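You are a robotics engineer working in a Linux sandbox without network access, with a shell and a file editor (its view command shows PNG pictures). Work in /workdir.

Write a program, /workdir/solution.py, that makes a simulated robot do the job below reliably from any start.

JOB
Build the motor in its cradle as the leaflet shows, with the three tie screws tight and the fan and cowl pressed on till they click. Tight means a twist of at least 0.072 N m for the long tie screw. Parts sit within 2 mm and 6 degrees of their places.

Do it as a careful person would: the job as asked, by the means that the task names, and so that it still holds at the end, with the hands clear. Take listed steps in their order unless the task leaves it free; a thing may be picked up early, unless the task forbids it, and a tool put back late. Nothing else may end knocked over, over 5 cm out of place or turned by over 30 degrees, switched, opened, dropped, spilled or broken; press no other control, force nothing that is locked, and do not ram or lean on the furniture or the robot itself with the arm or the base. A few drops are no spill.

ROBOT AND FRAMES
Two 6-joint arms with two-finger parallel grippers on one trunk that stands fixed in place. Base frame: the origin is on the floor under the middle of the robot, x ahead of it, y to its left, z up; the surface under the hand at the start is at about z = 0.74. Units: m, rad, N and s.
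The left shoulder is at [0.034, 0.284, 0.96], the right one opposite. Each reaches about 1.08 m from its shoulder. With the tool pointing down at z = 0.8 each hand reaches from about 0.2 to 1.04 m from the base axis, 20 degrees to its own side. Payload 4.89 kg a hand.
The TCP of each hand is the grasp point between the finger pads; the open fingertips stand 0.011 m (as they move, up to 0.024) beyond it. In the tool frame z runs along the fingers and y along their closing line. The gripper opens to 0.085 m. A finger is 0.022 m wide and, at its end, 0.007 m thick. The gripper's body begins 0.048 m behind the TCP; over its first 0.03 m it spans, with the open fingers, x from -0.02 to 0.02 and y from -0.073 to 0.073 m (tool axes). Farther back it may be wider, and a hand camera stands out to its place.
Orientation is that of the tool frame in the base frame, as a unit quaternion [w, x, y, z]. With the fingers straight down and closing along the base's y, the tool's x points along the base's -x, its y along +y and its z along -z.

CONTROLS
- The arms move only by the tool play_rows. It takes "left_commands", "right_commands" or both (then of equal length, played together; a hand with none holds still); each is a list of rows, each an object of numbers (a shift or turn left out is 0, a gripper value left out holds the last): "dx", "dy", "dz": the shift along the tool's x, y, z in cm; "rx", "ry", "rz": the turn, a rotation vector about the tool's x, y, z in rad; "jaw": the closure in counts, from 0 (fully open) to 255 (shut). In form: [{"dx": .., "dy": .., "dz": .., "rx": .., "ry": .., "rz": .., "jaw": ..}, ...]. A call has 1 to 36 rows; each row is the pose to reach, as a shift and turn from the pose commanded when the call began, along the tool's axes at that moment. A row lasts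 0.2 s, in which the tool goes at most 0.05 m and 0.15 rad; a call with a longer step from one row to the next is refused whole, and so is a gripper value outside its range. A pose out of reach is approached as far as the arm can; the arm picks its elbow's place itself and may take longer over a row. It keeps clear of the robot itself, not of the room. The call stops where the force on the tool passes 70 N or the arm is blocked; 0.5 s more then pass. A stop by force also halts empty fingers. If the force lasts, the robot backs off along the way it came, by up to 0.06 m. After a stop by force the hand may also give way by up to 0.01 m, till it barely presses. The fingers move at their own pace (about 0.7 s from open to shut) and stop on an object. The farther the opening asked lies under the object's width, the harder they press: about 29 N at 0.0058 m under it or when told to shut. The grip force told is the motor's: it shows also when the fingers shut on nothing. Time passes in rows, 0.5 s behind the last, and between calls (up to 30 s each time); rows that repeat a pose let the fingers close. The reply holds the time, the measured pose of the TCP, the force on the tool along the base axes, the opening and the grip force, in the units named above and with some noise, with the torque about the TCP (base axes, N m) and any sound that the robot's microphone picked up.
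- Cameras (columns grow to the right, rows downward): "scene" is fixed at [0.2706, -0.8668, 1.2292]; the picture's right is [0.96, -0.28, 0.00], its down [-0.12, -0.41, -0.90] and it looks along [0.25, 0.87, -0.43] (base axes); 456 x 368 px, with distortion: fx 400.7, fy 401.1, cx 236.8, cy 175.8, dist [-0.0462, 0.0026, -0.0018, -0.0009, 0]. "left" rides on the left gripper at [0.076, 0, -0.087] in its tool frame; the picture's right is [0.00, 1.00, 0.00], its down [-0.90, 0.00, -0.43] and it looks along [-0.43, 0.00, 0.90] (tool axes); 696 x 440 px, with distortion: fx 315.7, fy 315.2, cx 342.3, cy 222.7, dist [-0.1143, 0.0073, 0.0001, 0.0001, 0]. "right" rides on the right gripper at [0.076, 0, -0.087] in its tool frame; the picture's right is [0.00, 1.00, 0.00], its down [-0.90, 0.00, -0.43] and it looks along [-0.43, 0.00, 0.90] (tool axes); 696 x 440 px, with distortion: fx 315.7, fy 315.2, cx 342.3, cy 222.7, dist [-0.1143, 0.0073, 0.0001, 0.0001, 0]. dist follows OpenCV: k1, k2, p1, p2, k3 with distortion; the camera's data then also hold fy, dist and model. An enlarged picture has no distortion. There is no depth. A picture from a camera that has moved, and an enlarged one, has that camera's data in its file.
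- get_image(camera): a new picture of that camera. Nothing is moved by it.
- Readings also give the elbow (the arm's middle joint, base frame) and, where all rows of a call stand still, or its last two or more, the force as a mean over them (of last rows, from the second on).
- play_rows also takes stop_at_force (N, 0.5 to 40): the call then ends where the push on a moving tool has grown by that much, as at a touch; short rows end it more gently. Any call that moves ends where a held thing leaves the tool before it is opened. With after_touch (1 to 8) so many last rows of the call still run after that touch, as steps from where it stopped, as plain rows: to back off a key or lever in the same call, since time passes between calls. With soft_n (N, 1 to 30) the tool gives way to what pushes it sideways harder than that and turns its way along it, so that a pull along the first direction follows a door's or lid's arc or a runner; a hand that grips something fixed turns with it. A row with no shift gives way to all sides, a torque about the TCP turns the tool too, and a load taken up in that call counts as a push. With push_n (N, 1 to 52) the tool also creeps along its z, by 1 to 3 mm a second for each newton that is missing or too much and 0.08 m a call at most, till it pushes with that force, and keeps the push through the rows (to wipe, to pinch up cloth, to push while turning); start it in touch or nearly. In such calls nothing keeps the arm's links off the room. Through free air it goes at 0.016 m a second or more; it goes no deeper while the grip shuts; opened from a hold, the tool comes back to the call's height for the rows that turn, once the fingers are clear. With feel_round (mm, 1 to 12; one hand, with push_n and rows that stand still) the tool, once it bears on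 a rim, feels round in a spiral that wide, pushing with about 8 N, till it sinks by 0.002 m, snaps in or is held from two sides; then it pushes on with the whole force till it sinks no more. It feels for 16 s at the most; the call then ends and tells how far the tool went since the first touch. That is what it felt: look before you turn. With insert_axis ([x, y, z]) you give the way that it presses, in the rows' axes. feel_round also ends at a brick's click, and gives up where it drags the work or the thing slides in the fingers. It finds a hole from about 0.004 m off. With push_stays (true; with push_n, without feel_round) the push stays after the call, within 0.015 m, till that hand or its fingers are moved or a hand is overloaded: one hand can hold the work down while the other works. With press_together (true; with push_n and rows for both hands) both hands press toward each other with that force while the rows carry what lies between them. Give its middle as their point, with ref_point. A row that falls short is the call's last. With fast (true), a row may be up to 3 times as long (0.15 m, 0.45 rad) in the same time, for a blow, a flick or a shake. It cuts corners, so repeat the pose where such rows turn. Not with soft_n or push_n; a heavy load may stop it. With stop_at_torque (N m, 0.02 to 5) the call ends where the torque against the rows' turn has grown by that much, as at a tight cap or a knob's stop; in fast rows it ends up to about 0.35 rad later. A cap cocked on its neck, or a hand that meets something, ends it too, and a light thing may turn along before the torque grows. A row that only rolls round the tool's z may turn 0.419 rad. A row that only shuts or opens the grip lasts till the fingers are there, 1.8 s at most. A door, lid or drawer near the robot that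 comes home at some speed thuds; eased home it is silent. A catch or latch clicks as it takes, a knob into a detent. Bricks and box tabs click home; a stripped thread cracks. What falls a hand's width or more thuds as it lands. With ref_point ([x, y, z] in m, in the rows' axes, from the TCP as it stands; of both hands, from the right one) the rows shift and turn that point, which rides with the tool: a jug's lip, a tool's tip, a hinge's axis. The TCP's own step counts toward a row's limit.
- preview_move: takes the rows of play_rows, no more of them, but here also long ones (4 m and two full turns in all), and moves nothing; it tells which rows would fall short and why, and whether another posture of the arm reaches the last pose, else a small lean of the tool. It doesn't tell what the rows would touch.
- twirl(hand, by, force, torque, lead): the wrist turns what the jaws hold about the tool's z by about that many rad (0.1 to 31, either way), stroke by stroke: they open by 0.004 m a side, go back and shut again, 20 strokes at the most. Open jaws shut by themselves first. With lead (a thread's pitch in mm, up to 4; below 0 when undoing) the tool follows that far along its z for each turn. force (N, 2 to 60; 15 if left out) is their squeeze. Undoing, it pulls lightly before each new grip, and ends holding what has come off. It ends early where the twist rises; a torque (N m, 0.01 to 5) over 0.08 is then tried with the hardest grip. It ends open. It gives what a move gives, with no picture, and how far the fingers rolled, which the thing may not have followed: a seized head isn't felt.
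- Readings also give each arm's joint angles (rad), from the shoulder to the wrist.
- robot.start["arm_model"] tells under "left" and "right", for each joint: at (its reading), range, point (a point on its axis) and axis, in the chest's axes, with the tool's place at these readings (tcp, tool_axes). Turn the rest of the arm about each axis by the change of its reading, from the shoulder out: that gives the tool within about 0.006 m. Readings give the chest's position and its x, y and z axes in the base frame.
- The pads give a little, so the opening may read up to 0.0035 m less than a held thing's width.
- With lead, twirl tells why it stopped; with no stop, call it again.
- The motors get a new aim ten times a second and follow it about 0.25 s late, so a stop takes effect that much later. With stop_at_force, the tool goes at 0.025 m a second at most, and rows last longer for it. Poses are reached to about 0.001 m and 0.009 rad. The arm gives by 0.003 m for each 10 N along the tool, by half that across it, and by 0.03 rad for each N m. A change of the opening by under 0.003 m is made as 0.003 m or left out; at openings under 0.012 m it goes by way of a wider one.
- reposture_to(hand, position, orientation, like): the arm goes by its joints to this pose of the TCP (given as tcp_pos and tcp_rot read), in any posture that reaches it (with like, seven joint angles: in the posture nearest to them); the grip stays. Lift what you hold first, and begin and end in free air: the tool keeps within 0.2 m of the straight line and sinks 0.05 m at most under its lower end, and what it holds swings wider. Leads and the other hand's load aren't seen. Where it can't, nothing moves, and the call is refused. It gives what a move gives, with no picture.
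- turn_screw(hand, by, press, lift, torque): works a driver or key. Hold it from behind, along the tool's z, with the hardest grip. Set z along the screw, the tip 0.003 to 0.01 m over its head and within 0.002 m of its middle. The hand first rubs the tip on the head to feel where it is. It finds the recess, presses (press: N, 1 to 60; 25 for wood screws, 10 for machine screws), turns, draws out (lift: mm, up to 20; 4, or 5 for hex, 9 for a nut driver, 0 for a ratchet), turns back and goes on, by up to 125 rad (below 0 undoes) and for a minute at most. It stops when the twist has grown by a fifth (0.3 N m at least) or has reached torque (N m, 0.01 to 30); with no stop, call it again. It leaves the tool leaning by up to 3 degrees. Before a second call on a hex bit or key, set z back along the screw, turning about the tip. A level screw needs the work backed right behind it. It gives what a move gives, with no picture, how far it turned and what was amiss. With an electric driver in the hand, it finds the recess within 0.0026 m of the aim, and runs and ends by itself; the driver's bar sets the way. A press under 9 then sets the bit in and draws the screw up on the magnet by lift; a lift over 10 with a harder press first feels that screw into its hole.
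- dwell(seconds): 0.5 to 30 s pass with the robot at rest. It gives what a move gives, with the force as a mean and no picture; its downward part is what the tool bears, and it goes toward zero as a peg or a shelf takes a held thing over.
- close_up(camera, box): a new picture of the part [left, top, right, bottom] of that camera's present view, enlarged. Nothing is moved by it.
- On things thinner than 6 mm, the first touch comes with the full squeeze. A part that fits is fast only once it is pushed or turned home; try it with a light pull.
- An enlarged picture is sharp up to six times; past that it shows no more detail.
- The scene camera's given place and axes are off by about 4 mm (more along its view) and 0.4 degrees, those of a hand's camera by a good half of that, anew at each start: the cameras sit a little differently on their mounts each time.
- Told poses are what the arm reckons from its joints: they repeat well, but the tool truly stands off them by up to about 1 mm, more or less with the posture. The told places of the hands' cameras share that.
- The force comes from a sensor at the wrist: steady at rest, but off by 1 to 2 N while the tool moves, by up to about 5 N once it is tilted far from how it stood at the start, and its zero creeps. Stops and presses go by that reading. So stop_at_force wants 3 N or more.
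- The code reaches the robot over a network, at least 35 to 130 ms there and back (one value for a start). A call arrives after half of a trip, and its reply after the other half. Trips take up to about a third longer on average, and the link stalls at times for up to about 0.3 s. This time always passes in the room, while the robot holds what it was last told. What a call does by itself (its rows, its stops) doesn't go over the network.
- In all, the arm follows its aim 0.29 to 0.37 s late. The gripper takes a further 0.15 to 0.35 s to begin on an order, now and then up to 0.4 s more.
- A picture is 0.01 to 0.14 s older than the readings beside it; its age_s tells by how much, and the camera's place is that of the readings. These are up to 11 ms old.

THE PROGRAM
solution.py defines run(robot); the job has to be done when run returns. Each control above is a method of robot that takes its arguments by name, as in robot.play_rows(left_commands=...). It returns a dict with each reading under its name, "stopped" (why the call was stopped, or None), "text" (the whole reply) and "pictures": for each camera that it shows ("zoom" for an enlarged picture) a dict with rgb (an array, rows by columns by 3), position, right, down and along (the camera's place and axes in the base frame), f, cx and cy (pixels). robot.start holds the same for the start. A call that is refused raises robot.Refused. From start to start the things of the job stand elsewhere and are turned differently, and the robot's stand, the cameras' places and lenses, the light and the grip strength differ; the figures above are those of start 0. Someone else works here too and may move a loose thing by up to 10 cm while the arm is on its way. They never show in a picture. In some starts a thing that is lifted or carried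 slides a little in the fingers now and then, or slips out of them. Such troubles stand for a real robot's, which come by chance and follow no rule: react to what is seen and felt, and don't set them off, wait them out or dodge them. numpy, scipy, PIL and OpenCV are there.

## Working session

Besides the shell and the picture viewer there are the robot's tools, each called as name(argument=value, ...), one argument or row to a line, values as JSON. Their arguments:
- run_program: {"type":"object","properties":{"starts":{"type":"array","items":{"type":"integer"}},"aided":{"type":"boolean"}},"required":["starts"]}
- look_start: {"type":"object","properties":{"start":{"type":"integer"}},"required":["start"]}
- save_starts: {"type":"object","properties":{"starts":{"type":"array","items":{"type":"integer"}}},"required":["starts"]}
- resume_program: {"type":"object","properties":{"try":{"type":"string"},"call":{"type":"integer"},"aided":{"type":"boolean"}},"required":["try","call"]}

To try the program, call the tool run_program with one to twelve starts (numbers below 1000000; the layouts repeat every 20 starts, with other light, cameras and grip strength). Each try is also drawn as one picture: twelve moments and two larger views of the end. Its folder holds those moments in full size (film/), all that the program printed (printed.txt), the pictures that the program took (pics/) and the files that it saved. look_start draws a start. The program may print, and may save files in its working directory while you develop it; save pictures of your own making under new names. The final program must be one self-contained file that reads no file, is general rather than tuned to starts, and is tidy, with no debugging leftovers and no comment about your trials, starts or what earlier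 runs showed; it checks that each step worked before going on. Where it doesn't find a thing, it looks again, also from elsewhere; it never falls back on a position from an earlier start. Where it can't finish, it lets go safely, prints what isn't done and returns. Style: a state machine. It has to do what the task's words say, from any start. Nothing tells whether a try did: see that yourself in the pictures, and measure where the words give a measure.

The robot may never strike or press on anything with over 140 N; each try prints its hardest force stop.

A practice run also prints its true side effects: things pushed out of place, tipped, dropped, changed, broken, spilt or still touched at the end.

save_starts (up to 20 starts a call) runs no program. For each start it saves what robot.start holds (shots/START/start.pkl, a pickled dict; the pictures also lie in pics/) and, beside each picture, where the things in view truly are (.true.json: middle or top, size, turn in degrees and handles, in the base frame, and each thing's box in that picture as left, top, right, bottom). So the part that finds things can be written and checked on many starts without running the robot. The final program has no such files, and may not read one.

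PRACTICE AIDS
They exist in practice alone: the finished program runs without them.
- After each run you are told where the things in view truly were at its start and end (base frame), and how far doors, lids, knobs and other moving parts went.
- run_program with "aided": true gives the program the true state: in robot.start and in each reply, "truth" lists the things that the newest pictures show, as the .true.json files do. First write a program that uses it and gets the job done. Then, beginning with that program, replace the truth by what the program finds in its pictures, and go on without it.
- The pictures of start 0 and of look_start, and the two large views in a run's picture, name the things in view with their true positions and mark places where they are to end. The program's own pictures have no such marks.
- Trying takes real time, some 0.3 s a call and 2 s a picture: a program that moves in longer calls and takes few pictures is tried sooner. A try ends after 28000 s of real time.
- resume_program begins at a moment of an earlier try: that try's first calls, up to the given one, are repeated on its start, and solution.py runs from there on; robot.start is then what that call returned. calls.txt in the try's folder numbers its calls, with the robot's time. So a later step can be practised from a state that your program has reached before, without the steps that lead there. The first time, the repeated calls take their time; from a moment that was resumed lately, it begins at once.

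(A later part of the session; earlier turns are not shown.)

```bash
cd /workdir; cat src/d_arm.py src/e_bench.py
```

```text
# ----------------------------------------------------------------------- arm

def tool(position, yaw=0.0, pitch=0.0):
    """A tool pose with the fingers down, turned by yaw and leaned forward by pitch."""
    return Pose(position, yawed(yaw) @ turn([0, -pitch, 0]) @ DOWN)


def fingertips(point, opening, yaw, pitch=0.0):
    """The tool pose that has the middle between its fingertips at a point."""
    return tool(point, yaw, pitch) * Pose(-UP * fingertip_reach(opening))


def heading(pose):
    """The yaw of a tool pose."""
    return float(np.arctan2(-pose.R[0, 1], pose.R[1, 1]))


def jaw_count(opening):
    return float(np.interp(opening / MM, [0, 10.4, 18.4, 28.4, 38.4, 52.4, 65.3, 85.2],
                           [255, 225, 200, 170, 140, 100, 60, 0]))


class Arm:
    """One arm with its hand and camera, moved by absolute poses."""

    def __init__(self, robot, side):
        self.robot, self.side = robot, side
        self.take(robot.start)
        self.aim = self.pose
        self.lens = robot.start["pictures"][side]
        self.seat = self.pose.inverse() * View(self.lens).told     # the camera as told, in the tool frame
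        self.mount = Pose()                                        # what calibration adds to that
        self.table, self.tint = TABLE, None                        # the table as this arm and camera find it

    def take(self, reply):
        w, x, y, z = reply[self.side + "_tcp_rot"]
        self.pose = Pose(reply[self.side + "_tcp_pos"], Rotation.from_quat([x, y, z, w]).as_matrix())
        self.force = np.array(reply[self.side + "_wrist_force"], float)
        self.moment = np.array(reply[self.side + "_moment"], float)
        self.opening, self.squeeze = reply[self.side + "_gripper_width"], reply[self.side + "_finger_force"]
        self.stopped, self.text = reply["stopped"], reply["text"]

    def commands(self, poses, jaw=None):
        rows = []
        for pose in poses:
            step = self.aim.inverse() * pose
            values = np.r_[step.p * 100, turn_vector(step.R)].round(5).tolist()
            rows.append(dict(zip(("dx", "dy", "dz", "rx", "ry", "rz"), values)))
            if jaw is not None:
                rows[-1]["jaw"] = round(jaw)
        return {self.side + "_commands": rows}

    def reaches(self, *poses):
        return "would fall short" not in self.robot.preview_move(**self.commands(poses))["text"]

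    def play(self, poses, jaw=None, **options):
        """Goes through poses, one a row.  Returns whether the call ran to its end."""
        for first in range(0, len(poses), 36):
            start, batch = self.aim, poses[first:first + 36]
            self.take(self.robot.play_rows(**self.commands(batch, jaw), **options))
            self.aim = batch[-1]
            if self.stopped:
                way = unit(self.aim.p - start.p)
                on_line = Pose(start.p + way * (way @ (self.pose.p - start.p)), self.aim.R)
                self.aim = on_line if "row's line" in self.stopped else self.pose
                return False
        return True

    def line(self, start, end, step):
        """Poses from start to end; the yaw changes without passing the half turn."""
        first, last = heading(start), heading(end)
        lean = yawed(-first) @ start.R
        leaning = turn_vector(yawed(-last) @ end.R @ lean.T)
        count = int(np.ceil(max(norm(end.p - start.p) / step, (abs(last - first) + norm(leaning)) / 0.14, 1)))
        return [Pose(start.p + (end.p - start.p) * t, yawed(first + (last - first) * t) @ turn(leaning * t) @ lean)
                for t in np.arange(1, count + 1) / count]

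    def move(self, *goals, step=0.035, jaw=None, **options):
        """Goes through free air along straight lines."""
        poses = []
        for goal in goals:
            poses += self.line(poses[-1] if poses else self.aim, goal, step)
        arrived = self.play(poses + poses[-1:], jaw, **options)
        off = self.aim.inverse() * self.pose
        if arrived and norm(off.p) < 2 * MM and norm(turn_vector(off.R)) < 0.02:
            self.aim = self.aim * Pose(off.p * 0.2, turn(turn_vector(off.R) * 0.2))
        return arrived and norm(off.p) < 5 * MM

    def settle(self, goal, point=(0, 0, 0)):
        """Nudges the aim till a point of the tool stands over where the goal pose has it."""
        for _ in range(2):
            miss = (goal.at(point) - self.pose.at(point)) * [1, 1, 0]
            if norm(miss) > 0.75 * MM:
                self.play([self.aim.moved(0.7 * miss)] * 2)

    def grip(self, opening):
        self.play([self.aim], jaw_count(opening))

    def rest(self, seconds=0.5):
        self.take(self.robot.dwell(seconds=seconds))

    def turn_screw(self, **options):
        """Works the driver for one call.  Returns how far it turned."""
        reply = self.robot.turn_screw(hand=self.side, **options)
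        self.take(reply)
        self.aim = self.pose
        return abs(reply["turned"])

    def overview(self):
        return self.picture([0, 0, *self.lens["rgb"].shape[1::-1]])

    def picture(self, box):
        reply = self.robot.close_up(camera=self.side, box=[int(value) for value in box])
        view = View(reply["pictures"]["zoom"], self.mount, self.tint)
        if self.tint is None:
            view.tint = self.tint = view.table_colour()
        view.blockers = [(fingers(self.opening), self.pose)]
        return view

    def look(self, points, margin=6 * MM):
        """An enlarged picture of the place where the points are."""
        local = (self.pose * self.seat * self.mount).local(np.atleast_2d(points))
        depth = np.maximum(local[:, 2:], 0.03)
        flat = local[:, :2] / depth
        squared = np.minimum(np.sum(flat ** 2, 1, keepdims=True), 2)
        k1, k2 = self.lens["dist"][:2]
        uv = flat * (1 + k1 * squared + k2 * squared ** 2) * self.lens["f"] + [self.lens["cx"], self.lens["cy"]]
        pad = margin / depth * self.lens["f"]
        low, high = (uv - pad).min(0), (uv + pad).max(0)
        size = np.array(self.lens["rgb"].shape[1::-1])
        half = size / 2 * np.clip(max(*(high - low) / size, self.lens["f"] / depth.mean() / FINEST), 1 / 6, 1)
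        middle = np.clip((low + high) / 2, half, size - half)
        return self.picture([*(middle - half), *(middle + half)])

    def viewpoint(self, target, distance, yaw, slant, pitch=0.0):
        """The tool pose whose camera sees the target from that far, along a ray slanted forward."""
        pose = tool(target, yaw, pitch)
        ray = yawed(yaw) @ [np.sin(slant), 0, -np.cos(slant)]
        return pose.moved(-ray * distance - pose.R @ self.seat.p)

# --------------------------------------------------------------------- bench

COUNTS = {CRADLE: 1, FLANGE: 1, BEARING: 2, STATOR: 1, ROTOR: 1, SHIELD: 1, SCREW: 3, DRIVER: 1, SEAL: 1, FAN: 1,
          COWL: 1}


class Thing:
    def __init__(self, shape, pose, worth=0.0):
        self.shape, self.pose, self.worth = shape, pose, worth

    def overlaps(self, other):
        return norm((self.pose.p - other.pose.p)[:2]) < 0.8 * (self.shape.radius + other.shape.radius)


def underside(opening):
    """Points on the lowest faces of the gripper, its camera and the wrist, in the tool frame."""
    half, tip = opening / 2 / MM, fingertip_reach(opening) / MM
    faces = [(-11, 11, half, half + 7, tip), (-11, 11, half, half + 14, tip - 6), (-20, 20, half, half + 30, -12),
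             (-20, 20, 0, 73, -28), (-55, 100, 0, 20, -80), (-38, 38, 0, 38, -95), (-110, 110, 0, 110, -185)]
    points = [(x, side * y, z) for x0, x1, y0, y1, z in faces for side in (-1, 1)
              for x in np.linspace(x0, x1, 9) for y in np.linspace(y0, y1, 5)]
    return np.array(points) * MM


class Bench:
    """What is known to be on the table: waiting things, their stands, and the motor as far as it is built."""

    def __init__(self):
        self.loose, self.built, self.stands = [], [], []

    def having(self, shape):
        return [thing for thing in self.loose if thing.shape is shape]

    def missing(self):
        known = [thing.shape for thing in self.loose + self.built]
        return [shape for shape, count in COUNTS.items() if known.count(shape) < count]

    def topmost(self, shape):
        return [thing for thing in self.stands + self.built if thing.shape is shape][-1]

    def solids(self, but=None):
        things = [thing for thing in self.loose + self.built + self.stands if thing is not but]
        return ([(thing.shape, thing.pose) for thing in things]
                + [stand for thing in self.loose for stand in standing(thing.shape, thing.pose)])

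    def take(self, thing):
        """Notes that a thing has left its place, and that its stand stays."""
        self.loose.remove(thing)
        for stand in (Thing(*solid) for solid in standing(thing.shape, thing.pose)):
            if not any(stand.overlaps(other) for other in self.stands):
                self.stands.append(stand)

    def free_places(self, near, room):
        """Places on the table with that much room round them, the nearest first."""
        grid = np.mgrid[0.33:0.52:0.02, -0.44:0.45:0.02].reshape(2, -1).T
        grid = grid[gaps(np.column_stack([grid, 0 * grid[:, 0]]), self.posts())[0].min(1) > room]
        return grid[np.argsort(np.linalg.norm(grid - near[:2], axis=1))]

    def learn(self, view, table, shapes):
        """Takes in the things of these shapes that a view shows; the best fit explains a place."""
        seen = []
        for shape in shapes:
            for fit in sightings(view, shape, table, COUNTS[shape] + 3):
                apart = 0.8 if shape is SCREW else apartness(view, shape, fit.pose)
                if fit.score > 0.42 and fit.score * apart > 0.3:
                    seen.append(Thing(shape, fit.pose, fit.score * apart))
        kept = []
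        for thing in sorted(self.loose + seen, key=lambda thing: -thing.worth):
            alike = sum(other.shape is thing.shape for other in kept + self.built)
            if alike < COUNTS[thing.shape] and not any(thing.overlaps(other) for other in kept + self.built):
                kept.append(thing)
        self.loose = kept

    def riddles(self, view, table):
        """The corners of each patch on the table that no known thing explains, the largest first."""
        uv = np.stack(np.meshgrid(*(np.arange(0.0, size, 2) for size in view.size)), -1)
        ground = view.on_level(uv, table)
        bare = view.bare(uv)
        known = cv2.dilate(np.uint8(view.shows(uv, self.solids() + view.blockers)), np.ones((7, 7), np.uint8))
        _, labels = cv2.connectedComponents(np.uint8(~bare))
        beyond = np.unique(labels[~np.all((ground[..., :2] > WORK_AREA[0]) & (ground[..., :2] < WORK_AREA[1]), -1)])
        count, labels = cv2.connectedComponents(np.uint8(~bare & (known == 0) & ~np.isin(labels, beyond)))
        patches = sorted((ground[labels == k] for k in range(1, count)), key=len, reverse=True)
        return [np.array([[x, y, table] for x in (p[:, 0].min(), p[:, 0].max()) for y in (p[:, 1].min(), p[:, 1].max())])
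                for p in patches if len(p) >= 12]

    def posts(self, but=None):
        """All solids as upright cylinders: x, y, radius and top."""
        rows = []
        for shape, pose in self.solids(but):
            rows += [[*pose.at([x, y, 0])[:2], outer, pose.p[2] + top] for x, y, _, outer, _, top in shape.tubes]
            rows += [[*pose.at(axes @ (low + high) / 2)[:2], norm((high - low)[:2]) / 2, pose.p[2] + high[2]]
                     for low, high, axes in shape.boxes]
        return np.array(rows).reshape(-1, 4)


def gaps(points, posts):
    """How far each point is beside and above each post."""
    beside = np.linalg.norm(points[:, None, :2] - posts[:, :2], axis=-1) - posts[:, 2]
    return beside, points[:, None, 2] - posts[:, 3]


def clearance(points, posts):
    return float(np.maximum(*gaps(points, posts)).min(initial=1.0))
```

```bash
cd /workdir; cat src/f_task.py
```

```text
# ---------------------------------------------------------------------- steps

class Step:
    """How one part is taken and set.  Lengths are given in mm, angles in degrees.

    width, tips: the width that is gripped and the fingertips' height on the part.
    spare, pinch: how much wider than that the fingers open, and how much narrower they are told to shut.
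    grips: the first hand yaw against the part that leaves the fingers room, and how it repeats.
    base, spot: the thing that it is aimed at, and the place on that.
    seat, lead: the height of its foot over the table when set, and how much higher it first meets its base.
    short: how far over its seat it may be let go.
    press: the opening and the force with which the fingertips push it home.
    """

    def __init__(self, shape, width, tips, base, seat, lead, short=2, grips=(0, 0), spot=(0, 0), press=None,
                 spare=14, pinch=9):
        self.shape, self.base, self.press = shape, base, press
        self.width, self.tips, self.seat, self.lead, self.short = np.array([width, tips, seat, lead, short]) * MM
        self.grips, self.spot = np.multiply(grips, DEG), np.array([*spot, 0]) * MM
        self.opening, self.shut = (width + spare) * MM, (width - pinch) * MM
        self.pivot = UP * (self.tips + min(shape.height - self.tips, 36 * MM) / 2)


STEPS = [
    Step(FLANGE, 32.8, 14.8, CRADLE, 31, 11, grips=(0, 60), spare=10),
    Step(BEARING, 26, 2.5, FLANGE, 47, 6, short=5.5, press=(13, 25)),
    Step(STATOR, 58, 48, FLANGE, 41, 14),
    Step(ROTOR, 9, 105, STATOR, 15.3, 92),
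    Step(BEARING, 26, 2.5, ROTOR, 103.8, 42, short=12, press=(13, 25)),
    Step(SHIELD, 34.4, 31, ROTOR, 87, 39),
    *(Step(SCREW, 8.8, 60.5, SHIELD, 54.5, 59, spot=spot) for spot in Shape.spots(BOSSES)),
    Step(DRIVER, 30, 149, HOLDER, 2, 72, short=4, grips=(0, 90), pinch=30),
    Step(SEAL, 20, 2, ROTOR, 124, 22, short=20.5, press=(13, 12), pinch=2.5),
    Step(FAN, 46, 2, ROTOR, 133.7, 12, short=6, grips=(22.5, 45), press=(13, 30)),
    Step(COWL, 58, 20, SHIELD, 113, 34, short=6, press=(0, 30)),
]
LOOKOUTS = [(0.36, 0.24, 1.12), (0.45, 0.2, 1.14), (0.4, 0.38, 1.1), (0.4, 0.08, 1.1)]
PARK = (0.38, 0.58, 1.12)
CALIBRATION = [(0.26, 0, 0, 0), (0.2, 0, 12, 0), (0.21, 90, 30, 0), (0.21, -90, 10, 0), (0.23, 130, 35, 0),
               (0.24, 45, 55, 30), (0.22, 0, 35, 0)]      # distance, yaw, slant and pitch of the views of the cradle
LEANS = np.array([0, -12, 12, -20, 20, -30, 30]) * DEG    # for a part too near the arm's base for an upright hand
SURE = 0.3                                                # the score of a fit that can be trusted
RUN_DOWN = 5.5 * MM                                       # in a screw that is home, the tip lies this much under a loose one's top
TWIST = 0.12                                              # N m, well over what counts as tight
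SETBACKS = 8                                              # how many one step may have


class Trouble(Exception):
    """Something that the job can't go on with."""


class Builder:
    """The state machine: each state is a method that returns the next state."""

    def __init__(self, robot):
        self.robot = robot
        self.arms = {side: Arm(robot, side) for side in ("left", "right")}
        self.arm = self.arms["left"]
        self.bench = Bench()
        self.todo = list(STEPS)
        self.thing = None                                  # the part in work
        self.hold = None                                   # its pose in the tool frame while it is held
        self.lean = 0.0                                    # the hand's pitch for taking it
        self.screws, self.slack_screws = [], []
        self.setbacks = 0

    def run(self):
        state = self.survey
        try:
            while state:
                state = state()
        except (Trouble, self.robot.Refused) as trouble:
            self.give_up(trouble)

    @property
    def step(self):
        return self.todo[0]

    def again(self, state, why):
        """Counts a setback and goes on with the state that mends it."""
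        why = f"the {self.step.shape.name} {why}"
        self.setbacks += 1
        if self.setbacks > SETBACKS:
            raise Trouble(why)
        print(why + "; trying again")
        return state

    # ------------------------------------------------------------ moving about

    def mirrored(self, place):
        return tool(np.multiply(place, [1, 1 if self.arm.side == "left" else -1, 1]))

    def use(self, side):
        """Hands the work to an arm and parks the other."""
        if side != self.arm.side:
            self.travel(self.mirrored(PARK))
            self.arm = self.arms[side]

    def travel(self, goal, opening=None):
        """Goes up as far as the things on the way need, across, and down to the goal."""
        arm, posts = self.arm, self.bench.posts(self.thing if self.hold else None)
        body = underside(max(arm.opening, opening or 0))
        if self.hold:
            body = np.vstack([body, self.thing.shape.hull(self.hold)])
        level = max(arm.aim.p[2], goal.p[2])
        for pose in arm.line(arm.aim, goal, 0.015):
            points = pose.at(body)
            beside, above = gaps(points, posts)
            level = max(level, pose.p[2] + 10 * MM - above[beside < 15 * MM].min(initial=1.0))
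        way = [pose.raised(level - pose.p[2]) for pose in (arm.aim, goal)] + [goal]
        return arm.move(*way, jaw=None if opening is None else jaw_count(opening))

    def measure(self, thing, shift, reach, swing=(0.2, 0.2, 4)):
        """Fits a thing anew near where it was; a sure fit replaces its pose."""
        view = self.arm.look(thing.shape.hull(thing.pose), reach + 3 * MM)
        if self.hold:
            view.blockers.append((self.thing.shape, self.held()))
        variants = thing.shape.turns(thing.pose) if reach > 10 * MM else None
        fit = match(view, thing.shape, thing.pose, slack(shift, swing), self.bench.solids(thing), reach, variants)
        if fit.score > SURE:
            thing.pose = fit.pose
        return fit.score > SURE

    # ------------------------------------------------------- getting to know it

    def scan(self, shapes):
        """Looks for things from where the hand is: widely first, then closely at what is left unexplained."""
        arm, bench = self.arm, self.bench
        wide = arm.picture([110, 0, 574, 293])
        bench.learn(wide, arm.table, [shape for shape in shapes if shape not in (SCREW, DRIVER)])
        if set(shapes) & set(bench.missing()):
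            bench.learn(arm.overview(), arm.table, [shape for shape in bench.missing() if shape is not SCREW])
        for corners in bench.riddles(wide, arm.table)[:4]:
            if set(shapes) & set(bench.missing()):
                bench.learn(arm.look(corners, 10 * MM), arm.table, bench.missing())

    def survey(self):
        for place in LOOKOUTS:
            for side in self.arms:
                if self.bench.missing():
                    self.use(side)
                    self.travel(self.mirrored(place), 0.085)
                    self.scan(self.bench.missing())
        if self.bench.missing():
            raise Trouble("not found: " + ", ".join(shape.name for shape in self.bench.missing()))
        return self.choose if self.bench.built else self.calibrate

    def search(self):
        """Looks for a part that is gone, first from over its last place."""
        arm, thing = self.arm, self.thing
        if thing in self.bench.loose:
            self.bench.loose.remove(thing)
        self.hold = None
        self.travel(tool([max(thing.pose.p[0], 0.36), thing.pose.p[1], arm.table + 0.3]), 0.085)
        self.scan([thing.shape])
        return self.survey

    def calibrate(self):
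        """Finds how each camera sits on its hand from views of the cradle."""
        cradle = self.bench.having(CRADLE)[0]
        for side in ("right", "left"):
            self.use(side)
            arm, views, fits = self.arm, [], []
            for distance, yaw, slant, pitch in CALIBRATION:
                angles = np.array([yaw if side == "right" else -yaw, slant, pitch]) * DEG
                pose = arm.viewpoint(cradle.pose.at(UP * 0.034), distance, *angles)
                if clearance(pose.at(underside(arm.opening)), self.bench.posts()) < 12 * MM or not self.travel(pose):
                    continue
                view = arm.look(CRADLE.hull(cradle.pose), 8 * MM)
                fit = match(view, CRADLE, cradle.pose, slack((3, 3, 3), (0.3, 0.3, 3)), self.bench.solids(cradle), 9 * MM)
                if fit.score > SURE:
                    views.append(view)
                    fits.append(fit)
            if len(views) < 3:
                raise Trouble("the cradle doesn't show well enough to calibrate the cameras")
            arm.mount, cradle.pose = solve_mount(views, fits, cradle.pose)
            arm.table = cradle.pose.p[2]
        self.bench.loose.remove(cradle)
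        self.bench.built.append(cradle)
        self.bench.stands.append(Thing(PLATE, cradle.pose))
        return self.choose

    # ---------------------------------------------------------- taking a part

    def choose(self):
        if not self.todo:
            return self.finish
        self.thing = self.bench.having(self.step.shape)[0]
        self.use("left" if self.thing.pose.p[1] > 0 else "right")
        self.thing.pose.p[2] = self.arm.table + self.step.shape.sunk
        for self.lean in LEANS:
            hand = self.grip_pose()
            if self.arm.reaches(hand.raised(0.2), hand.moved([-10 * MM, 0, 0])):
                return self.locate
        raise Trouble(f"the {self.step.shape.name} is out of reach")

    def grip_pose(self):
        """The hand's pose on the part that leaves most room and turns the wrist least."""
        step, pose = self.step, self.thing.pose
        first, period = step.grips
        yaws = wrap(pose.yaw + first, period) + period * np.arange(-3, 4) if period else np.arange(-6, 7) * 15 * DEG
        posts, body = self.bench.posts(self.thing), underside(step.opening)
        tips = max(step.tips, 1 * MM + 11 * MM * abs(np.sin(self.lean)))
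        poses = [fingertips(pose.p + UP * tips, step.width, yaw, self.lean) for yaw in yaws if abs(yaw) < 100 * DEG]
        return min(poses, key=lambda hand: abs(heading(hand)) * MM - min(clearance(hand.at(body), posts), 12 * MM))

    def locate(self):
        step, thing = self.step, self.thing
        top = thing.shape.height - step.tips
        for height, shift, reach in ((max(top + 30 * MM, 85 * MM - step.tips), 3, 14 * MM), (top + 14 * MM, 2, 4 * MM)):
            self.travel(self.grip_pose().raised(height), step.opening)
            if not self.measure(thing, (shift, shift, 0.3), reach):
                return self.again(self.search, "isn't where it was")
        return self.grip

    def grip(self):
        arm, step, thing = self.arm, self.step, self.thing
        goal = self.grip_pose()
        above = goal.raised(arm.aim.p[2] - goal.p[2])
        arm.move(above)
        if not arm.move(goal, step=0.005, stop_at_force=6):
            arm.move(above)
            return self.again(self.choose, "is in the fingers' way")
        arm.settle(goal)
        arm.grip(step.shut)
        if not self.gripping():
            arm.grip(step.opening)
            arm.move(above)
            return self.again(self.choose, "didn't come between the fingers")
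        self.hold = arm.pose.inverse() * thing.pose
        self.hold.p[1] -= self.hold.at(UP * step.tips)[1]
        self.bench.take(thing)
        arm.move(arm.aim.raised((thing.shape.stand.height if thing.shape.stand else 0) + 10 * MM), step=0.01)
        return self.set_down if self.lean else self.aim_driver if thing.shape is DRIVER else self.carry

    def gripping(self):
        return abs(self.arm.opening - self.step.width + 1.5 * MM) < 3 * MM and self.arm.squeeze > 2

    def held(self):
        return self.arm.pose * self.hold

    def check_hold(self):
        """Measures how the part sits in the fingers.  Returns whether it shows there."""
        arm, step, guess = self.arm, self.step, self.held()
        spread = slack((2, 0.3, 1.5 if step.tips > 50 * MM else 0.5), (0.3, 2, 3), arm.pose.R, -step.pivot)
        swings, slides = ((-4, -2, 0, 2, 4), (-3, 0, 3, 6, 9)) if step.tips > 50 * MM else ((0,), (0,))
        variants = [swung(guess, step.pivot, guess.p + arm.pose.R[:, 0] * step.tips * swing * DEG).raised(-slide * MM)
                    for swing in swings for slide in slides]
        fit = match(arm.look(step.shape.hull(guess), 3 * MM), step.shape, guess, spread, variants=variants, tries=4)
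        if fit.score > SURE:
            self.hold = arm.pose.inverse() * fit.pose
        return fit.score > SURE

    def lower(self, depth):
        """Goes down till the part meets more than the fingers can push without sliding on it."""
        self.arm.move(self.arm.aim.raised(-depth), step=0.0015, stop_at_force=max(0.38 * self.arm.squeeze, 4))
        self.arm.rest()

    def let_go(self):
        self.thing.pose, self.hold = self.held(), None
        self.arm.grip(self.step.opening)

    def set_down(self):
        """Stands the part on a free place of the table where an upright hand can take it."""
        arm, step, thing = self.arm, self.step, self.thing
        for place in self.bench.free_places(self.held().p, thing.shape.radius + 25 * MM)[:40]:
            foot = np.array([*place, arm.table])
            if not arm.reaches(tool(foot + UP * 0.2), tool(foot + [-25 * MM, 0, 20 * MM])):
                continue
            self.travel(Pose(foot + UP * 15 * MM, yawed(self.held().yaw)) * self.hold.inverse())
            self.lower(20 * MM)
            if self.held().p[2] < arm.table + 3 * MM:
                self.let_go()
                thing.pose = Pose(thing.pose.p, yawed(thing.pose.yaw))
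                self.bench.loose.append(thing)
                arm.move(arm.aim.raised(thing.shape.height + 15 * MM - step.tips))
                return self.choose
            arm.move(arm.aim.raised(30 * MM))
        raise Trouble(f"there is no place to put the {thing.shape.name} down")

    # --------------------------------------------------------- setting a part

    def place(self):
        """The pose that the part is to have, but for a yaw that it may differ by."""
        step, base = self.step, self.bench.topmost(self.step.base)
        mouth = min(self.arm.table + step.seat + step.lead - base.pose.p[2], base.shape.height)
        keyed = self.bench.topmost({SHIELD: FLANGE, DRIVER: HOLDER}.get(step.shape, CRADLE))
        return Pose([*base.pose.at(step.spot + UP * mouth)[:2], self.arm.table + step.seat], yawed(keyed.pose.yaw))

    def hand_for(self, height):
        """The hand's pose that holds the part upright over its place, that high over its seat."""
        step, place = self.step, self.place()
        yaw = -heading(self.hold.inverse())
        if step.shape.period:
            yaw += wrap(place.yaw - yaw, step.shape.period)
        elif step.spot.any():
            yaw += wrap(np.arctan2(step.spot[1], step.spot[0]) + self.bench.topmost(step.base).pose.yaw, np.pi)
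        return Pose(place.p + UP * height, yawed(yaw)) * self.hold.inverse()

    def carry(self):
        """Brings the part over its place; on the way both are measured."""
        arm, step = self.arm, self.step
        self.check_hold()
        hand = self.hand_for(max(step.lead + 25 * MM, 0.08 - step.seat))
        self.travel(hand.moved(-hand.R[:, 0] * (25 if step.shape is DRIVER else 50) * MM))
        self.measure(self.bench.topmost(step.base), (1, 1, 0.3), 3 * MM, swing=(0.2, 0.2, 1))
        self.travel(self.hand_for(step.lead + 8 * MM))
        if not self.gripping():
            return self.again(self.search, "has slipped out of the fingers")
        if not self.check_hold():
            raise Trouble("the " + step.shape.name + " doesn't show in the fingers")
        return self.insert

    def insert(self):
        arm, step = self.arm, self.step
        start = self.hand_for(step.lead + 3 * MM)
        arm.move(start, step=0.01)
        arm.settle(start, self.hold.p)
        self.lower(step.lead + 11 * MM)
        if self.held().p[2] - self.place().p[2] > step.short:
            arm.move(start, step=0.01)
            return self.again(self.carry, "doesn't go in")
        self.let_go()
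        (self.bench.loose if step.shape is DRIVER else self.bench.built).append(self.thing)
        return self.press if step.press else self.check

    def press(self):
        arm, step, thing = self.arm, self.step, self.thing
        opening, force = step.press[0] * MM, step.press[1]
        start = fingertips(thing.pose.at(UP * (thing.shape.height + 5 * MM)), opening, heading(arm.aim))
        arm.move(start)
        arm.grip(opening)
        arm.move(start.raised(-step.short - 15 * MM), step=0.001, stop_at_force=force)
        arm.rest()
        thing.pose.p[2] = arm.pose.p[2] - fingertip_reach(arm.opening) - thing.shape.height
        return self.check

    def check(self):
        arm, step, thing = self.arm, self.step, self.thing
        arm.move(arm.aim.raised(max(thing.shape.height, step.lead) + 25 * MM - step.tips))
        arm.grip(0.07)
        thing.pose.p[2] = arm.table + step.seat
        self.measure(thing, (2, 2, 2), 6 * MM)
        if step.shape is SCREW:
            self.screws.append(step)
            self.slack_screws.append(step)
        if step.shape is not DRIVER or not self.slack_screws:
            self.todo.pop(0)
            self.setbacks = 0
        return self.choose

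    # ------------------------------------------------------------ the screws

    def over_screw(self, height):
        """The upright hand's pose with the driver's tip that high over the top of a loose screw."""
        step = self.slack_screws[0]
        head = self.bench.topmost(SHIELD).pose.at(step.spot + UP * 26 * MM)
        head[2] = self.arm.table + step.seat + SCREW.height + height
        return tool(head - DOWN @ self.hold.p)

    def aim_driver(self):
        """Holds the driver over the next screw and measures its tip; one that sits askew goes back to be taken anew."""
        arm, step = self.arm, self.step
        if not self.slack_screws:
            return self.carry
        self.travel(self.over_screw(22 * MM))
        if not self.gripping():
            return self.again(self.search, "has slipped out of the fingers")
        if not self.check_hold():
            return self.again(self.carry, "doesn't show in the fingers")
        askew = norm(self.hold.p - UP * (step.tips + fingertip_reach(arm.opening))) > 8 * MM
        return self.again(self.carry, "sits askew in the fingers") if askew else self.tighten

    def tighten(self):
        """Turns a screw till the twist rises.  A screw counts as tight once it takes the twist without turning."""
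        arm, start = self.arm, self.over_screw(5 * MM)
        arm.move(start.raised(arm.aim.p[2] - start.p[2]), start, step=0.015)
        arm.settle(start, self.hold.p)
        arm.move(arm.aim.raised(-20 * MM), step=0.001, stop_at_force=4)
        touched = arm.stopped and self.over_screw(0).p[2] - arm.pose.p[2] < 11 * MM
        arm.move(arm.aim.raised(6 * MM))
        turned = 0
        for _ in range(5 if touched else 0):
            turned += arm.turn_screw(by=60, press=10, lift=4, torque=TWIST)
            if arm.stopped:
                break
        sunk = self.over_screw(0).p[2] - arm.pose.p[2]
        twisted = "twist has grown" in (arm.stopped or "")
        arm.move(arm.aim.raised(sunk + 15 * MM), step=0.005)
        screw = self.slack_screws.pop(0)
        if turned > 1.5:
            self.slack_screws = [other for other in self.screws if other is not screw] + [screw]
        elif not (twisted and RUN_DOWN < sunk < 3 * RUN_DOWN):
            self.slack_screws.append(screw)
        return self.aim_driver if twisted else self.again(self.aim_driver, "didn't get the screw tight")

    # -------------------------------------------------------------- the ends

    def finish(self):
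        self.travel(self.mirrored(PARK))
        print("The motor is built.")

    def give_up(self, trouble):
        print(f"Stopped: {trouble}. Not done: " + ", ".join(step.shape.name for step in self.todo))


def run(robot):
    Builder(robot).run()
```

```bash
cd /workdir; cat dev/log.py dev/cfg.py dev/cfg_side.py dev/geo.py dev/sl.py dev/lg.sh dev/mont.py dev/sub.py; ls runs | tail -20; du -sh runs
```

```text
# ===== development logging (not part of the final file)
import pickle as _pk, os as _os, time as _time, traceback as _tb, re as _re
np.set_printoptions(precision=2, suppress=True, linewidth=200)
_S = {'n': 0, 'b': None, 'calls': 0, 't': 0, 'truth': None}
_LOG = open('log.txt', 'w')
def _p(*a):
    print(*a, file=_LOG); _LOG.flush()
_print = print
def print(*a, **k):
    _print(*a, **k)
    if not k: _p('!!', *a)
def _f(p):
    return '(%.1f %.1f %.1f)' % tuple((np.asarray(p) - [0, 0, 0.74]) * 1000)
def _tv(pose):
    return '(%.1f %.1f)' % (pose.R[0, 2] / DEG, pose.R[1, 2] / DEG)
_KNOWN = {}
def _truth(things):
    things = things['things'] if isinstance(things, dict) else things
    for t in things:
        name = t['name'].split()[-1]; c = np.array(t['centre']); old = _KNOWN.setdefault(name, [])
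        if any(norm(c - o[0]) < 0.0016 and abs(t.get('tilt', 0) - o[1]) < 2 and abs(wrap(t['yaw'] - o[2], 360)) < 3 for o in old): continue
        many = {'bearing': 2, 'screw': 3}.get(name, 1)
        if len(old) >= many and _S['calls'] > 2: _p('     truth', name, '(%.0f %.0f %.0f)' % tuple((c - [0, 0, .74]) * 1000), 'yaw', t['yaw'], 'tilt', t.get('tilt'))
        old.append((c, t.get('tilt', 0), t['yaw']))
        if many == 1: del old[:-1]
class _Robot:
    def __init__(s, r): s.r = r; s.start = r.start; s.Refused = r.Refused
    def __getattr__(s, name):
        def call(**k):
            _S['calls'] += 1
            try: rep = getattr(s.r, name)(**k)
            except s.r.Refused as e:
                _p('  #%d %s REFUSED %s' % (_S['calls'], name, e)); raise
            _S['t'] = rep.get('time_s', _S['t'])
            if rep.get('truth'): _truth(rep['truth'])
            if name in ('close_up', 'get_image', 'preview_move'):
                if name == 'preview_move': _p('  preview', rep['text'][:300])
                return rep
            side = k.get('hand') or ('left' if 'left_commands' in k else 'right' if 'right_commands' in k else _S['b'].arm.side)
            rows = k.get(side + '_commands', [])
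            opt = {a: b for a, b in k.items() if 'commands' not in a and a != 'hand'}
            w, x, y, z = rep[side + '_tcp_rot']; P = Pose(rep[side + '_tcp_pos'], Rotation.from_quat([x, y, z, w]).as_matrix())
            extra = [l for l in rep['text'].split('\n') if not _re.match(r'(time_s|left_|right_|chest|truth|left joints|right joints)', l) and l.strip()]
            _p('  #%d t%.0f %s %s n%d %s -> %s h%.1f lean%s F%s M%s w%.1f g%.0f %s' % (_S['calls'], _S['t'], side[0], name, len(rows), opt or '', _f(P.p), heading(P) / DEG, _tv(P),
               rep[side + '_wrist_force'], rep[side + '_moment'], rep[side + '_gripper_width'] * 1000, rep[side + '_finger_force'], ' | '.join(extra)[:600]))
            return rep
        return call
def _draw(view, shape, fit, guess, blockers, tag):
    im = np.clip(view.image, 0, 255).astype(np.uint8)[:, :, ::-1].copy()
    for u, v in Outline(view, shape, fit.pose, blockers, spacing=7).uv: cv2.circle(im, (int(round(u)), int(round(v))), 1, (0, 0, 255), -1)
    _S['n'] += 1; name = 'm%03d_%s_%s.jpg' % (_S['n'], tag, shape.name.split()[-1])
    cv2.putText(im, '%.2f' % fit.score, (3, 32), 0, 0.6, (255, 0, 0), 2); cv2.imwrite(name, im); return name
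_match = match
def match(view, shape, guess, spread, blockers=(), *a, **k):
    fit = _match(view, shape, guess, spread, blockers, *a, **k)
    import sys
    who = sys._getframe(1).f_code.co_name
    if who != 'sightings':
        name = _draw(view, shape, fit, guess, blockers, _S.get('state', ''))
        _pk.dump(dict(call=view.call, camera=(view.camera.p, view.camera.R), shape=shape.name, guess=(guess.p, guess.R), fit=(fit.pose.p, fit.pose.R), spread=spread, tint=view.tint,
                      tool=view.tool, opening=view.opening, blockers=[(s.name, p.p, p.R) for s, p in [*blockers, *view.blockers[1:]]], who=who, pic=view.pic), open(name[:-4] + '.pkl', 'wb'))
        _p('   fit %s %s score %.2f at %s yaw %.1f tilt %s moved %s dyaw %.1f' % (name[:4], shape.name, fit.score, _f(fit.pose.p), fit.pose.yaw / DEG, _tv(fit.pose), (fit.pose.p - guess.p) * 1000, wrap(fit.pose.yaw - guess.yaw) / DEG), who)
    return fit
_picture = Arm.picture
def _pic(self, box):
    v = _picture(self, box); v.call = _S['calls']; v.tool = (self.pose.p, self.pose.R); v.opening = self.opening; return v
Arm.picture = _pic
_vinit = View.__init__
def _vi(self, picture, *a):
    _vinit(self, picture, *a); self.pic = dict(picture); self.pic['rgb'] = cv2.imencode('.jpg', np.ascontiguousarray(picture['rgb']), [1, 97])[1]
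View.__init__ = _vi
def _wrap(name):
    f = getattr(Builder, name)
    def g(self, *a, **k):
        _S['state'] = name
        _p('== %s %s  (call %d, t %.0f)' % (name, self.todo[0].shape.name if self.todo else '', _S['calls'], _S['t']))
        if name in ('choose', 'locate', 'carry', 'aim_driver', 'insert', 'search', 'press'): _save(self, name)
        if STOP(self, name): return None
        r = f(self, *a, **k)
        if name == 'survey': _p('   ', [(t.shape.name, _f(t.pose.p), round(t.worth, 2)) for t in self.bench.loose])
        if name == 'calibrate': _p('   ', [(s, a.mount.p * 1000, turn_vector(a.mount.R) * 1000, a.table) for s, a in self.arms.items()])
        if self.hold: _p('    hold', self.hold.p * 1000, _tv(self.hold))
        return r
    g.__name__ = name; setattr(Builder, name, g)
_NAMES = {id(v): k for k, v in globals().items() if isinstance(v, Shape)}
class _P(_pk.Pickler):
    def persistent_id(s, o):
        if isinstance(o, Shape) and id(o) in _NAMES: return ('shape', _NAMES[id(o)])
        if isinstance(o, Step): return ('step', STEPS.index(o))
        if isinstance(o, _Robot): return ('robot', 0)
        if isinstance(o, type) and o.__name__ in globals() and globals()[o.__name__] is o and o is not Rotation: return ('class', o.__name__)
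class _U(_pk.Unpickler):
    def persistent_load(s, i): return {'shape': globals().get, 'class': globals().get, 'step': STEPS.__getitem__, 'robot': lambda _: _S['robot']}[i[0]](i[1])
def _save(b, name):
    _P(open('s%03d_%s.pkl' % (_S['calls'], name), 'wb')).dump({k: v for k, v in b.__dict__.items() if k != 'survey'})
for _n in ('survey calibrate choose locate grip carry insert press check finish tighten aim_driver set_down give_up search right_up').split():
    if hasattr(Builder, _n): _wrap(_n)
def run(robot):
    robot = _S['robot'] = _Robot(robot)
    if robot.start.get('truth'): _truth(robot.start['truth'])
    try:
        if RESUME:
            b = Builder.__new__(Builder); b.__dict__ = _U(open(RESUME, 'rb')).load(); _S['b'] = b
            name = _os.path.basename(RESUME)[:-4]; _S['calls'] = int(name[1:].split('_')[0])
            first = getattr(b, name.split('_', 1)[1])
            if 'HOOK' in globals(): first = HOOK(b) or first
            b.survey = first
        else:
            b = _S['b'] = Builder(robot)
        b.run()
    except Exception:
        _p(_tb.format_exc()); print(_tb.format_exc()[-600:])
    print('calls', _S['calls'], 't', _S['t'], 'todo', [s.shape.name for s in b.todo])
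RESUME = None
def STOP(b, name): return b.setbacks>3
RESUME = '/workdir/runs/018_start0/s228_choose.pkl'
def HOOK(b):
    b.todo=STEPS[10:]; b.slack_screws=[]; b.setbacks=0; b.lean=0.
    L=b.arms['left']; c=np.array([0.45,0.035,0.875])
    L.move(tool([0.45,0.42,1.1],-90*DEG)); L.move(L.viewpoint(c,0.25,-90*DEG,85*DEG,45*DEG))
    def shot(tag):
        head=np.array([0.455,0.025,0.875]); v=L.look([head-UP*0.03,head+UP*0.035])
        im=np.uint8(v.image[::-1,::-1,::-1]).copy()
        cv2.putText(im,'%d %s %.1f'%(_S['calls']-1,tag,b.arm.pose.p[2]*1000-740),(3,14),0,.5,(0,0,255),1); cv2.imwrite('side%03d.png'%_S['calls'],im)
    def after(name):
        f=getattr(Builder,name)
        def g(self,*a,**k):
            r=f(self,*a,**k); shot(name); return r
        g.__name__=name; setattr(Builder,name,g)
    for n in ('carry','lower','press','check'): after(n)
def STOP(b, name): return b.setbacks>1
import sys,pickle,json,glob,os
sys.path.insert(0,'/workdir/dev')
from mont import mont
for _f in sorted(glob.glob('/workdir/src/[a-c]*.py')): exec(compile(open(_f).read(),_f,'exec'))
np.set_printoptions(precision=2,suppress=True,linewidth=200)
def load(f):
    if f.endswith('.pkl'): return pickle.load(open(f,'rb'))
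    d=json.load(open(f[:-4]+'.json')); d['rgb']=cv2.imread(f)[:,:,::-1]; return d
def draw(view,items,blockers=(),crop=False,s=1):
    im=np.clip(view.image,0,255).astype(np.uint8)[:,:,::-1].copy()
    if s!=1: im=cv2.resize(im,None,fx=s,fy=s,interpolation=cv2.INTER_CUBIC)
    allp=[]
    for sh,po in items:
        o=Outline(view,sh,po,[b for b in list(items)+list(blockers) if b[1] is not po],spacing=7)
        for u,v in o.uv: cv2.circle(im,(int(round((u+.5)*s-.5)),int(round((v+.5)*s-.5))),1 if s>1 else 0,(0,0,255),-1)
        allp.append(o.uv)
    if crop:
        a=np.vstack(allp)*s; lo=np.maximum(a.min(0)-15,0).astype(int); hi=(a.max(0)+15).astype(int); im=im[lo[1]:hi[1],lo[0]:hi[0]].copy()
    return im
def heat(views,poses,shape,rr,zz,at=None,step=0.1):
    """mean edge strength of the ring (r,z), per view"""
    rs=np.arange(*rr,step); zs=np.arange(*zz,step); ang=np.linspace(0,2*np.pi,72,endpoint=False); out=[]
    for v,po in zip(views,poses):
        H=np.zeros((len(zs),len(rs)))
        for i,z in enumerate(zs):
          for x,y in Shape.spots(at):
            P=np.stack([x+rs[:,None]*np.cos(ang),y+rs[:,None]*np.sin(ang),np.full((len(rs),72),z)],-1)*MM
            T=np.stack([-np.sin(ang),np.cos(ang),0*ang],-1)*1e-4
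            uv=v.project(po.at(P)); al=unit(v.project(po.at(P+T))-uv); n=np.stack([-al[...,1],al[...,0]],-1)
            a,b=v.slopes(uv,n); H[i]+=(np.log1p(np.linalg.norm(a,axis=-1))*edge_worth(a,b)).mean(1)
        out.append(H)
    return rs,zs,out
def bundle(views,shape,pose,mount=None,free_mount=False,free_rings=False,reaches=(20,12,8,5,3,3,2,2),fixz=True,perview=0.0,blockers=(),verbose=True):
    """development only: thing pose, optional mount, per-view camera shifts and ring sizes"""
    mount=mount or Pose(); shifts=np.zeros((len(views),6)); r0=[tuple(r) for r in shape.rings]
    groups={}
    for i,r in enumerate(shape.rings): groups.setdefault((round(np.hypot(r[0],r[1])/MM,1),r[2],r[3]),[]).append(i)
    G=list(groups.values()); gi={i:k for k,g in enumerate(G) for i in g}; dG=np.zeros((len(G),3))
    n0=12+6*len(views); N=n0+3*len(G)
    for it,reach in enumerate(reaches):
        A=np.zeros((N,N)); b=np.zeros(N); st=[]; gw=np.zeros(len(G)); gn=np.zeros(len(G))
        for k,v in enumerate(views):
            v.camera=v.told*mount*Pose(shifts[k,:3],turn(shifts[k,3:]))
            o=Outline(v,shape,pose,blockers,spacing=3); th,ca,off,w=edge_equations(v,o,pose,reach)
            J=np.zeros((len(off),N)); J[:,:6]=th; J[:,6:12]=ca; J[:,12+6*k:18+6*k]=ca
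            out=th[:,:3]@pose.R
            for i,r in enumerate(shape.rings):
                m=o.tags==i; g=n0+3*gi[i]; gw[gi[i]]+=w[m].sum(); gn[gi[i]]+=m.sum()
                J[m,g]=np.sum(unit(o.points[m,:2]-r[:2])*out[m,:2],1); J[m,g+1]=out[m,2]; J[m,g+2]=out[m,:2]@unit(np.array(r[:2]))
            W=w/(0.15*MM)**2/5; A+=J.T@(J*W[:,None]); b+=J.T@(off*W); st.append((np.sqrt(np.sum(w*off**2)/w.sum())/MM,w.mean()))
        sig=np.r_[1,1,1e-7 if fixz else 1,1e-6,1e-6,0.1 if any(r[0] for r in shape.rings) or shape.lines else 1e-6,[3e-3]*3+[5e-3]*3 if free_mount else [1e-8]*6,np.tile([perview+1e-8]*3+[perview*2+1e-8]*3,len(views)),np.full(3*len(G),1e-3 if free_rings and reach<=8 else 1e-8)]
        A+=np.diag(1/sig**2); b[12:n0]-=shifts.ravel()/sig[12:n0]**2
        d=np.linalg.solve(A,b)
        pose=Pose(pose.p+d[:3],turn(d[3:6])@pose.R); mount=mount*Pose(d[6:9],turn(d[9:12])); shifts+=d[12:n0].reshape(-1,6); dG+=d[n0:].reshape(-1,3)
        for i,r in enumerate(r0):
            g=dG[gi[i]]; u=unit(np.array(r[:2]))
            shape.rings[i]=(r[0]+u[0]*g[2],r[1]+u[1]*g[2],r[2]+g[0],r[3]+g[1],r[4],r[5])
    for k,v in enumerate(views): v.camera=v.told*mount*Pose(shifts[k,:3],turn(shifts[k,3:]))
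    if verbose:
        print(shape.name,'pose',pose.p*1000,round(pose.yaw/DEG,2),'mount',mount.p*1000,turn_vector(mount.R)*1000,'rms/w',np.array(st).T.round(2).tolist())
        if perview: print('  shifts',(shifts*1000).round(1).tolist())
        if free_rings:
            for k,g in enumerate(G): r=shape.rings[g[0]]; print('   ring at %.2f r %.2f z %.2f (%+.2f %+.2f) w %.2f n %d'%(np.hypot(r[0],r[1])/MM,r[2]/MM,r[3]/MM,dG[k,0]/MM,dG[k,1]/MM,gw[k]/max(gn[k],1),gn[k]))
    return pose,mount

_PICS={}
def case(mfile):
    """the view and data of a logged fit"""
    m=load(mfile); run=os.path.dirname(mfile)
    if 'pic' in m:
        pic=dict(m['pic']); pic['rgb']=cv2.imdecode(pic['rgb'],1)
    else:
        if run not in _PICS: _PICS[run]=[(f,json.load(open(f[:-4]+'.json'))) for f in sorted(glob.glob(run+'/pics/*zoom.png'))]
        ov=cv2.imread(glob.glob(mfile[:-4]+'.jpg')[0]).astype(float)
        c=[f for f,d in _PICS[run] if norm(np.array(d['position'])-m['camera'][0])<0.007]
        pic=load(min(c,key=lambda f:np.mean(abs(cv2.imread(f)-ov)) if cv2.imread(f).shape==ov.shape else 1e9))
    v=View(pic,None,m['tint']); v.camera=Pose(*m['camera']); m['tool']=Pose(*m['tool']); v.blockers=[(fingers(m['opening']),m['tool'])]
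    S={s.name:s for s in globals().values() if isinstance(s,Shape)}
    m['shape']=S.get(m['shape']); m['guess']=Pose(*m['guess']); m['fit']=Pose(*m['fit']); m['blockers']=[(S[n],Pose(p,R)) for n,p,R in m['blockers']]
    return v,m
#!/usr/bin/env python3
"""short log: sl.py RUN [from] [to] : states, fits, truth, stops, messages"""
import sys,re,glob
run=glob.glob('/workdir/runs/'+sys.argv[1])[0]; a=sys.argv[2] if len(sys.argv)>2 else '=='; b=sys.argv[3] if len(sys.argv)>3 else None
on=False; out=[]; truth=[]
for l in open(run+'/log.txt'):
    l=l.rstrip()
    if not on and re.search(a,l): on=True
    elif on and b and re.search(b,l): break
    if not on or 'preview' in l or l.startswith('    hold') or l.startswith('    [('): continue
    if l.startswith('=='): m=re.match(r'== (\w+) (.*?) *\(call (\d+)',l); out.append('\n' * (m[1] in('choose','aim_driver'))+'[%s%s %s]'%(m[1],' '+m[2] if m[1]=='choose' else '',m[3])); continue
    m=re.match(r'\s+fit (m\d+) (.*) score (\S+) at (\(.*?\)) yaw (\S+) tilt (\(.*?\)) moved \[(.*?)\] dyaw (\S+)',l)
    if m:
        d=[float(x) for x in m[7].split()]; out.append('%s %s %s%s'%(m[1],m[2].split()[-1],m[3][1:],' d(%.1f %.1f %.1f)'%tuple(d) if max(map(abs,d))>1.2 else '')); continue
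    if 'truth' in l: truth.append(l.strip()[6:].replace('.0','').replace('yaw ','y').replace('tilt ','t')); continue
    m=re.match(r'\s+#(\d+) t\d+ (\w) (\w+) n\d+ (.*?) -> (\(.*?\)) h(\S+) lean(\(.*?\)) F(\[.*?\]) M.*? w(\S+) g(\d+) ?(.*)',l)
    if m:
        t=m[11]; t=re.sub(r'stopped in row (\d+) .*?: the force on the tool changed.*',r'STOP',t); t=re.sub(r'stopped in row \d+ .*?: (.{0,30}).*',r'\1',t)
        if t or m[3]=='turn_screw': out.append('#%s %s w%s %s%s'%(m[1],m[5],m[9],t,' T:'+truth[-1] if truth else ''))
        truth=[]; continue
    out.append(l.strip())
print(' '.join(out).replace(' \n','\n'))
#!/bin/bash
# lg.sh RUN [from-pattern]: the log without plain free-air rows
sed -n "/${2:-==}/,\$p" /workdir/runs/$1/log.txt | grep -v "^  #[0-9]* t[0-9]* . play_rows n[0-9]*  -> .*g0 $" | sed -e 's/stopped in row \([0-9]*\) ([a-z]* hand): the force on the tool changed by as much as was asked; the commanded pose now lies on the row.s line, as far along as the tool got/STOP\1/' -e 's/ M\[[^]]*\]//' -e 's/play_rows //' -e "s/{'stop_at_force': \([0-9]*\)}/sf\1/" | cut -c1-${3:-420}
import sys,cv2,numpy as np
def mont(out,files,cols,rot=False,scale=1.0,label=True):
    ims=[]
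    for f in files:
        im=cv2.imread(f) if isinstance(f,str) else f
        if rot: im=im[::-1,::-1].copy()
        if scale!=1: im=cv2.resize(im,None,fx=scale,fy=scale,interpolation=cv2.INTER_AREA if scale<1 else cv2.INTER_CUBIC)
        if label and isinstance(f,str): cv2.putText(im,f.split('/')[-1][:-4],(3,14),0,0.5,(0,0,255),1)
        ims.append(im)
    H=max(i.shape[0] for i in ims);W=max(i.shape[1] for i in ims)
    rows=(len(ims)+cols-1)//cols
    M=np.zeros((rows*H,cols*W,3),np.uint8)
    for k,i in enumerate(ims): M[k//cols*H:k//cols*H+i.shape[0],k%cols*W:k%cols*W+i.shape[1]]=i
    cv2.imwrite(out,M)
if __name__=='__main__':
    a=sys.argv[1:]; rot='-r' in a; a=[x for x in a if x!='-r']
    mont(a[0],a[3:],int(a[1]),rot,float(a[2]))
def sub(f,a,b,n=1):
    f='/workdir/src/'+f if '/' not in f else f
    s=open(f).read(); assert s.count(a)==n,(f,a,s.count(a)); open(f,'w').write(s.replace(a,b))
def between(f,a,b,new):
    f='/workdir/src/'+f if '/' not in f else f
    s=open(f).read(); i=s.index(a); j=s.index(b,i); open(f,'w').write(s[:i]+new+s[j:])
019_start0
020_start0
021_start0
022_start4
023_start0
024_start0
025_start0
026_start0
027_start0
028_start0
029_start0
030_start0
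031_start0
032_start0
032_start1
032_start10
032_start2
032_start3
032_start7
033_start0
1.5G	runs
```

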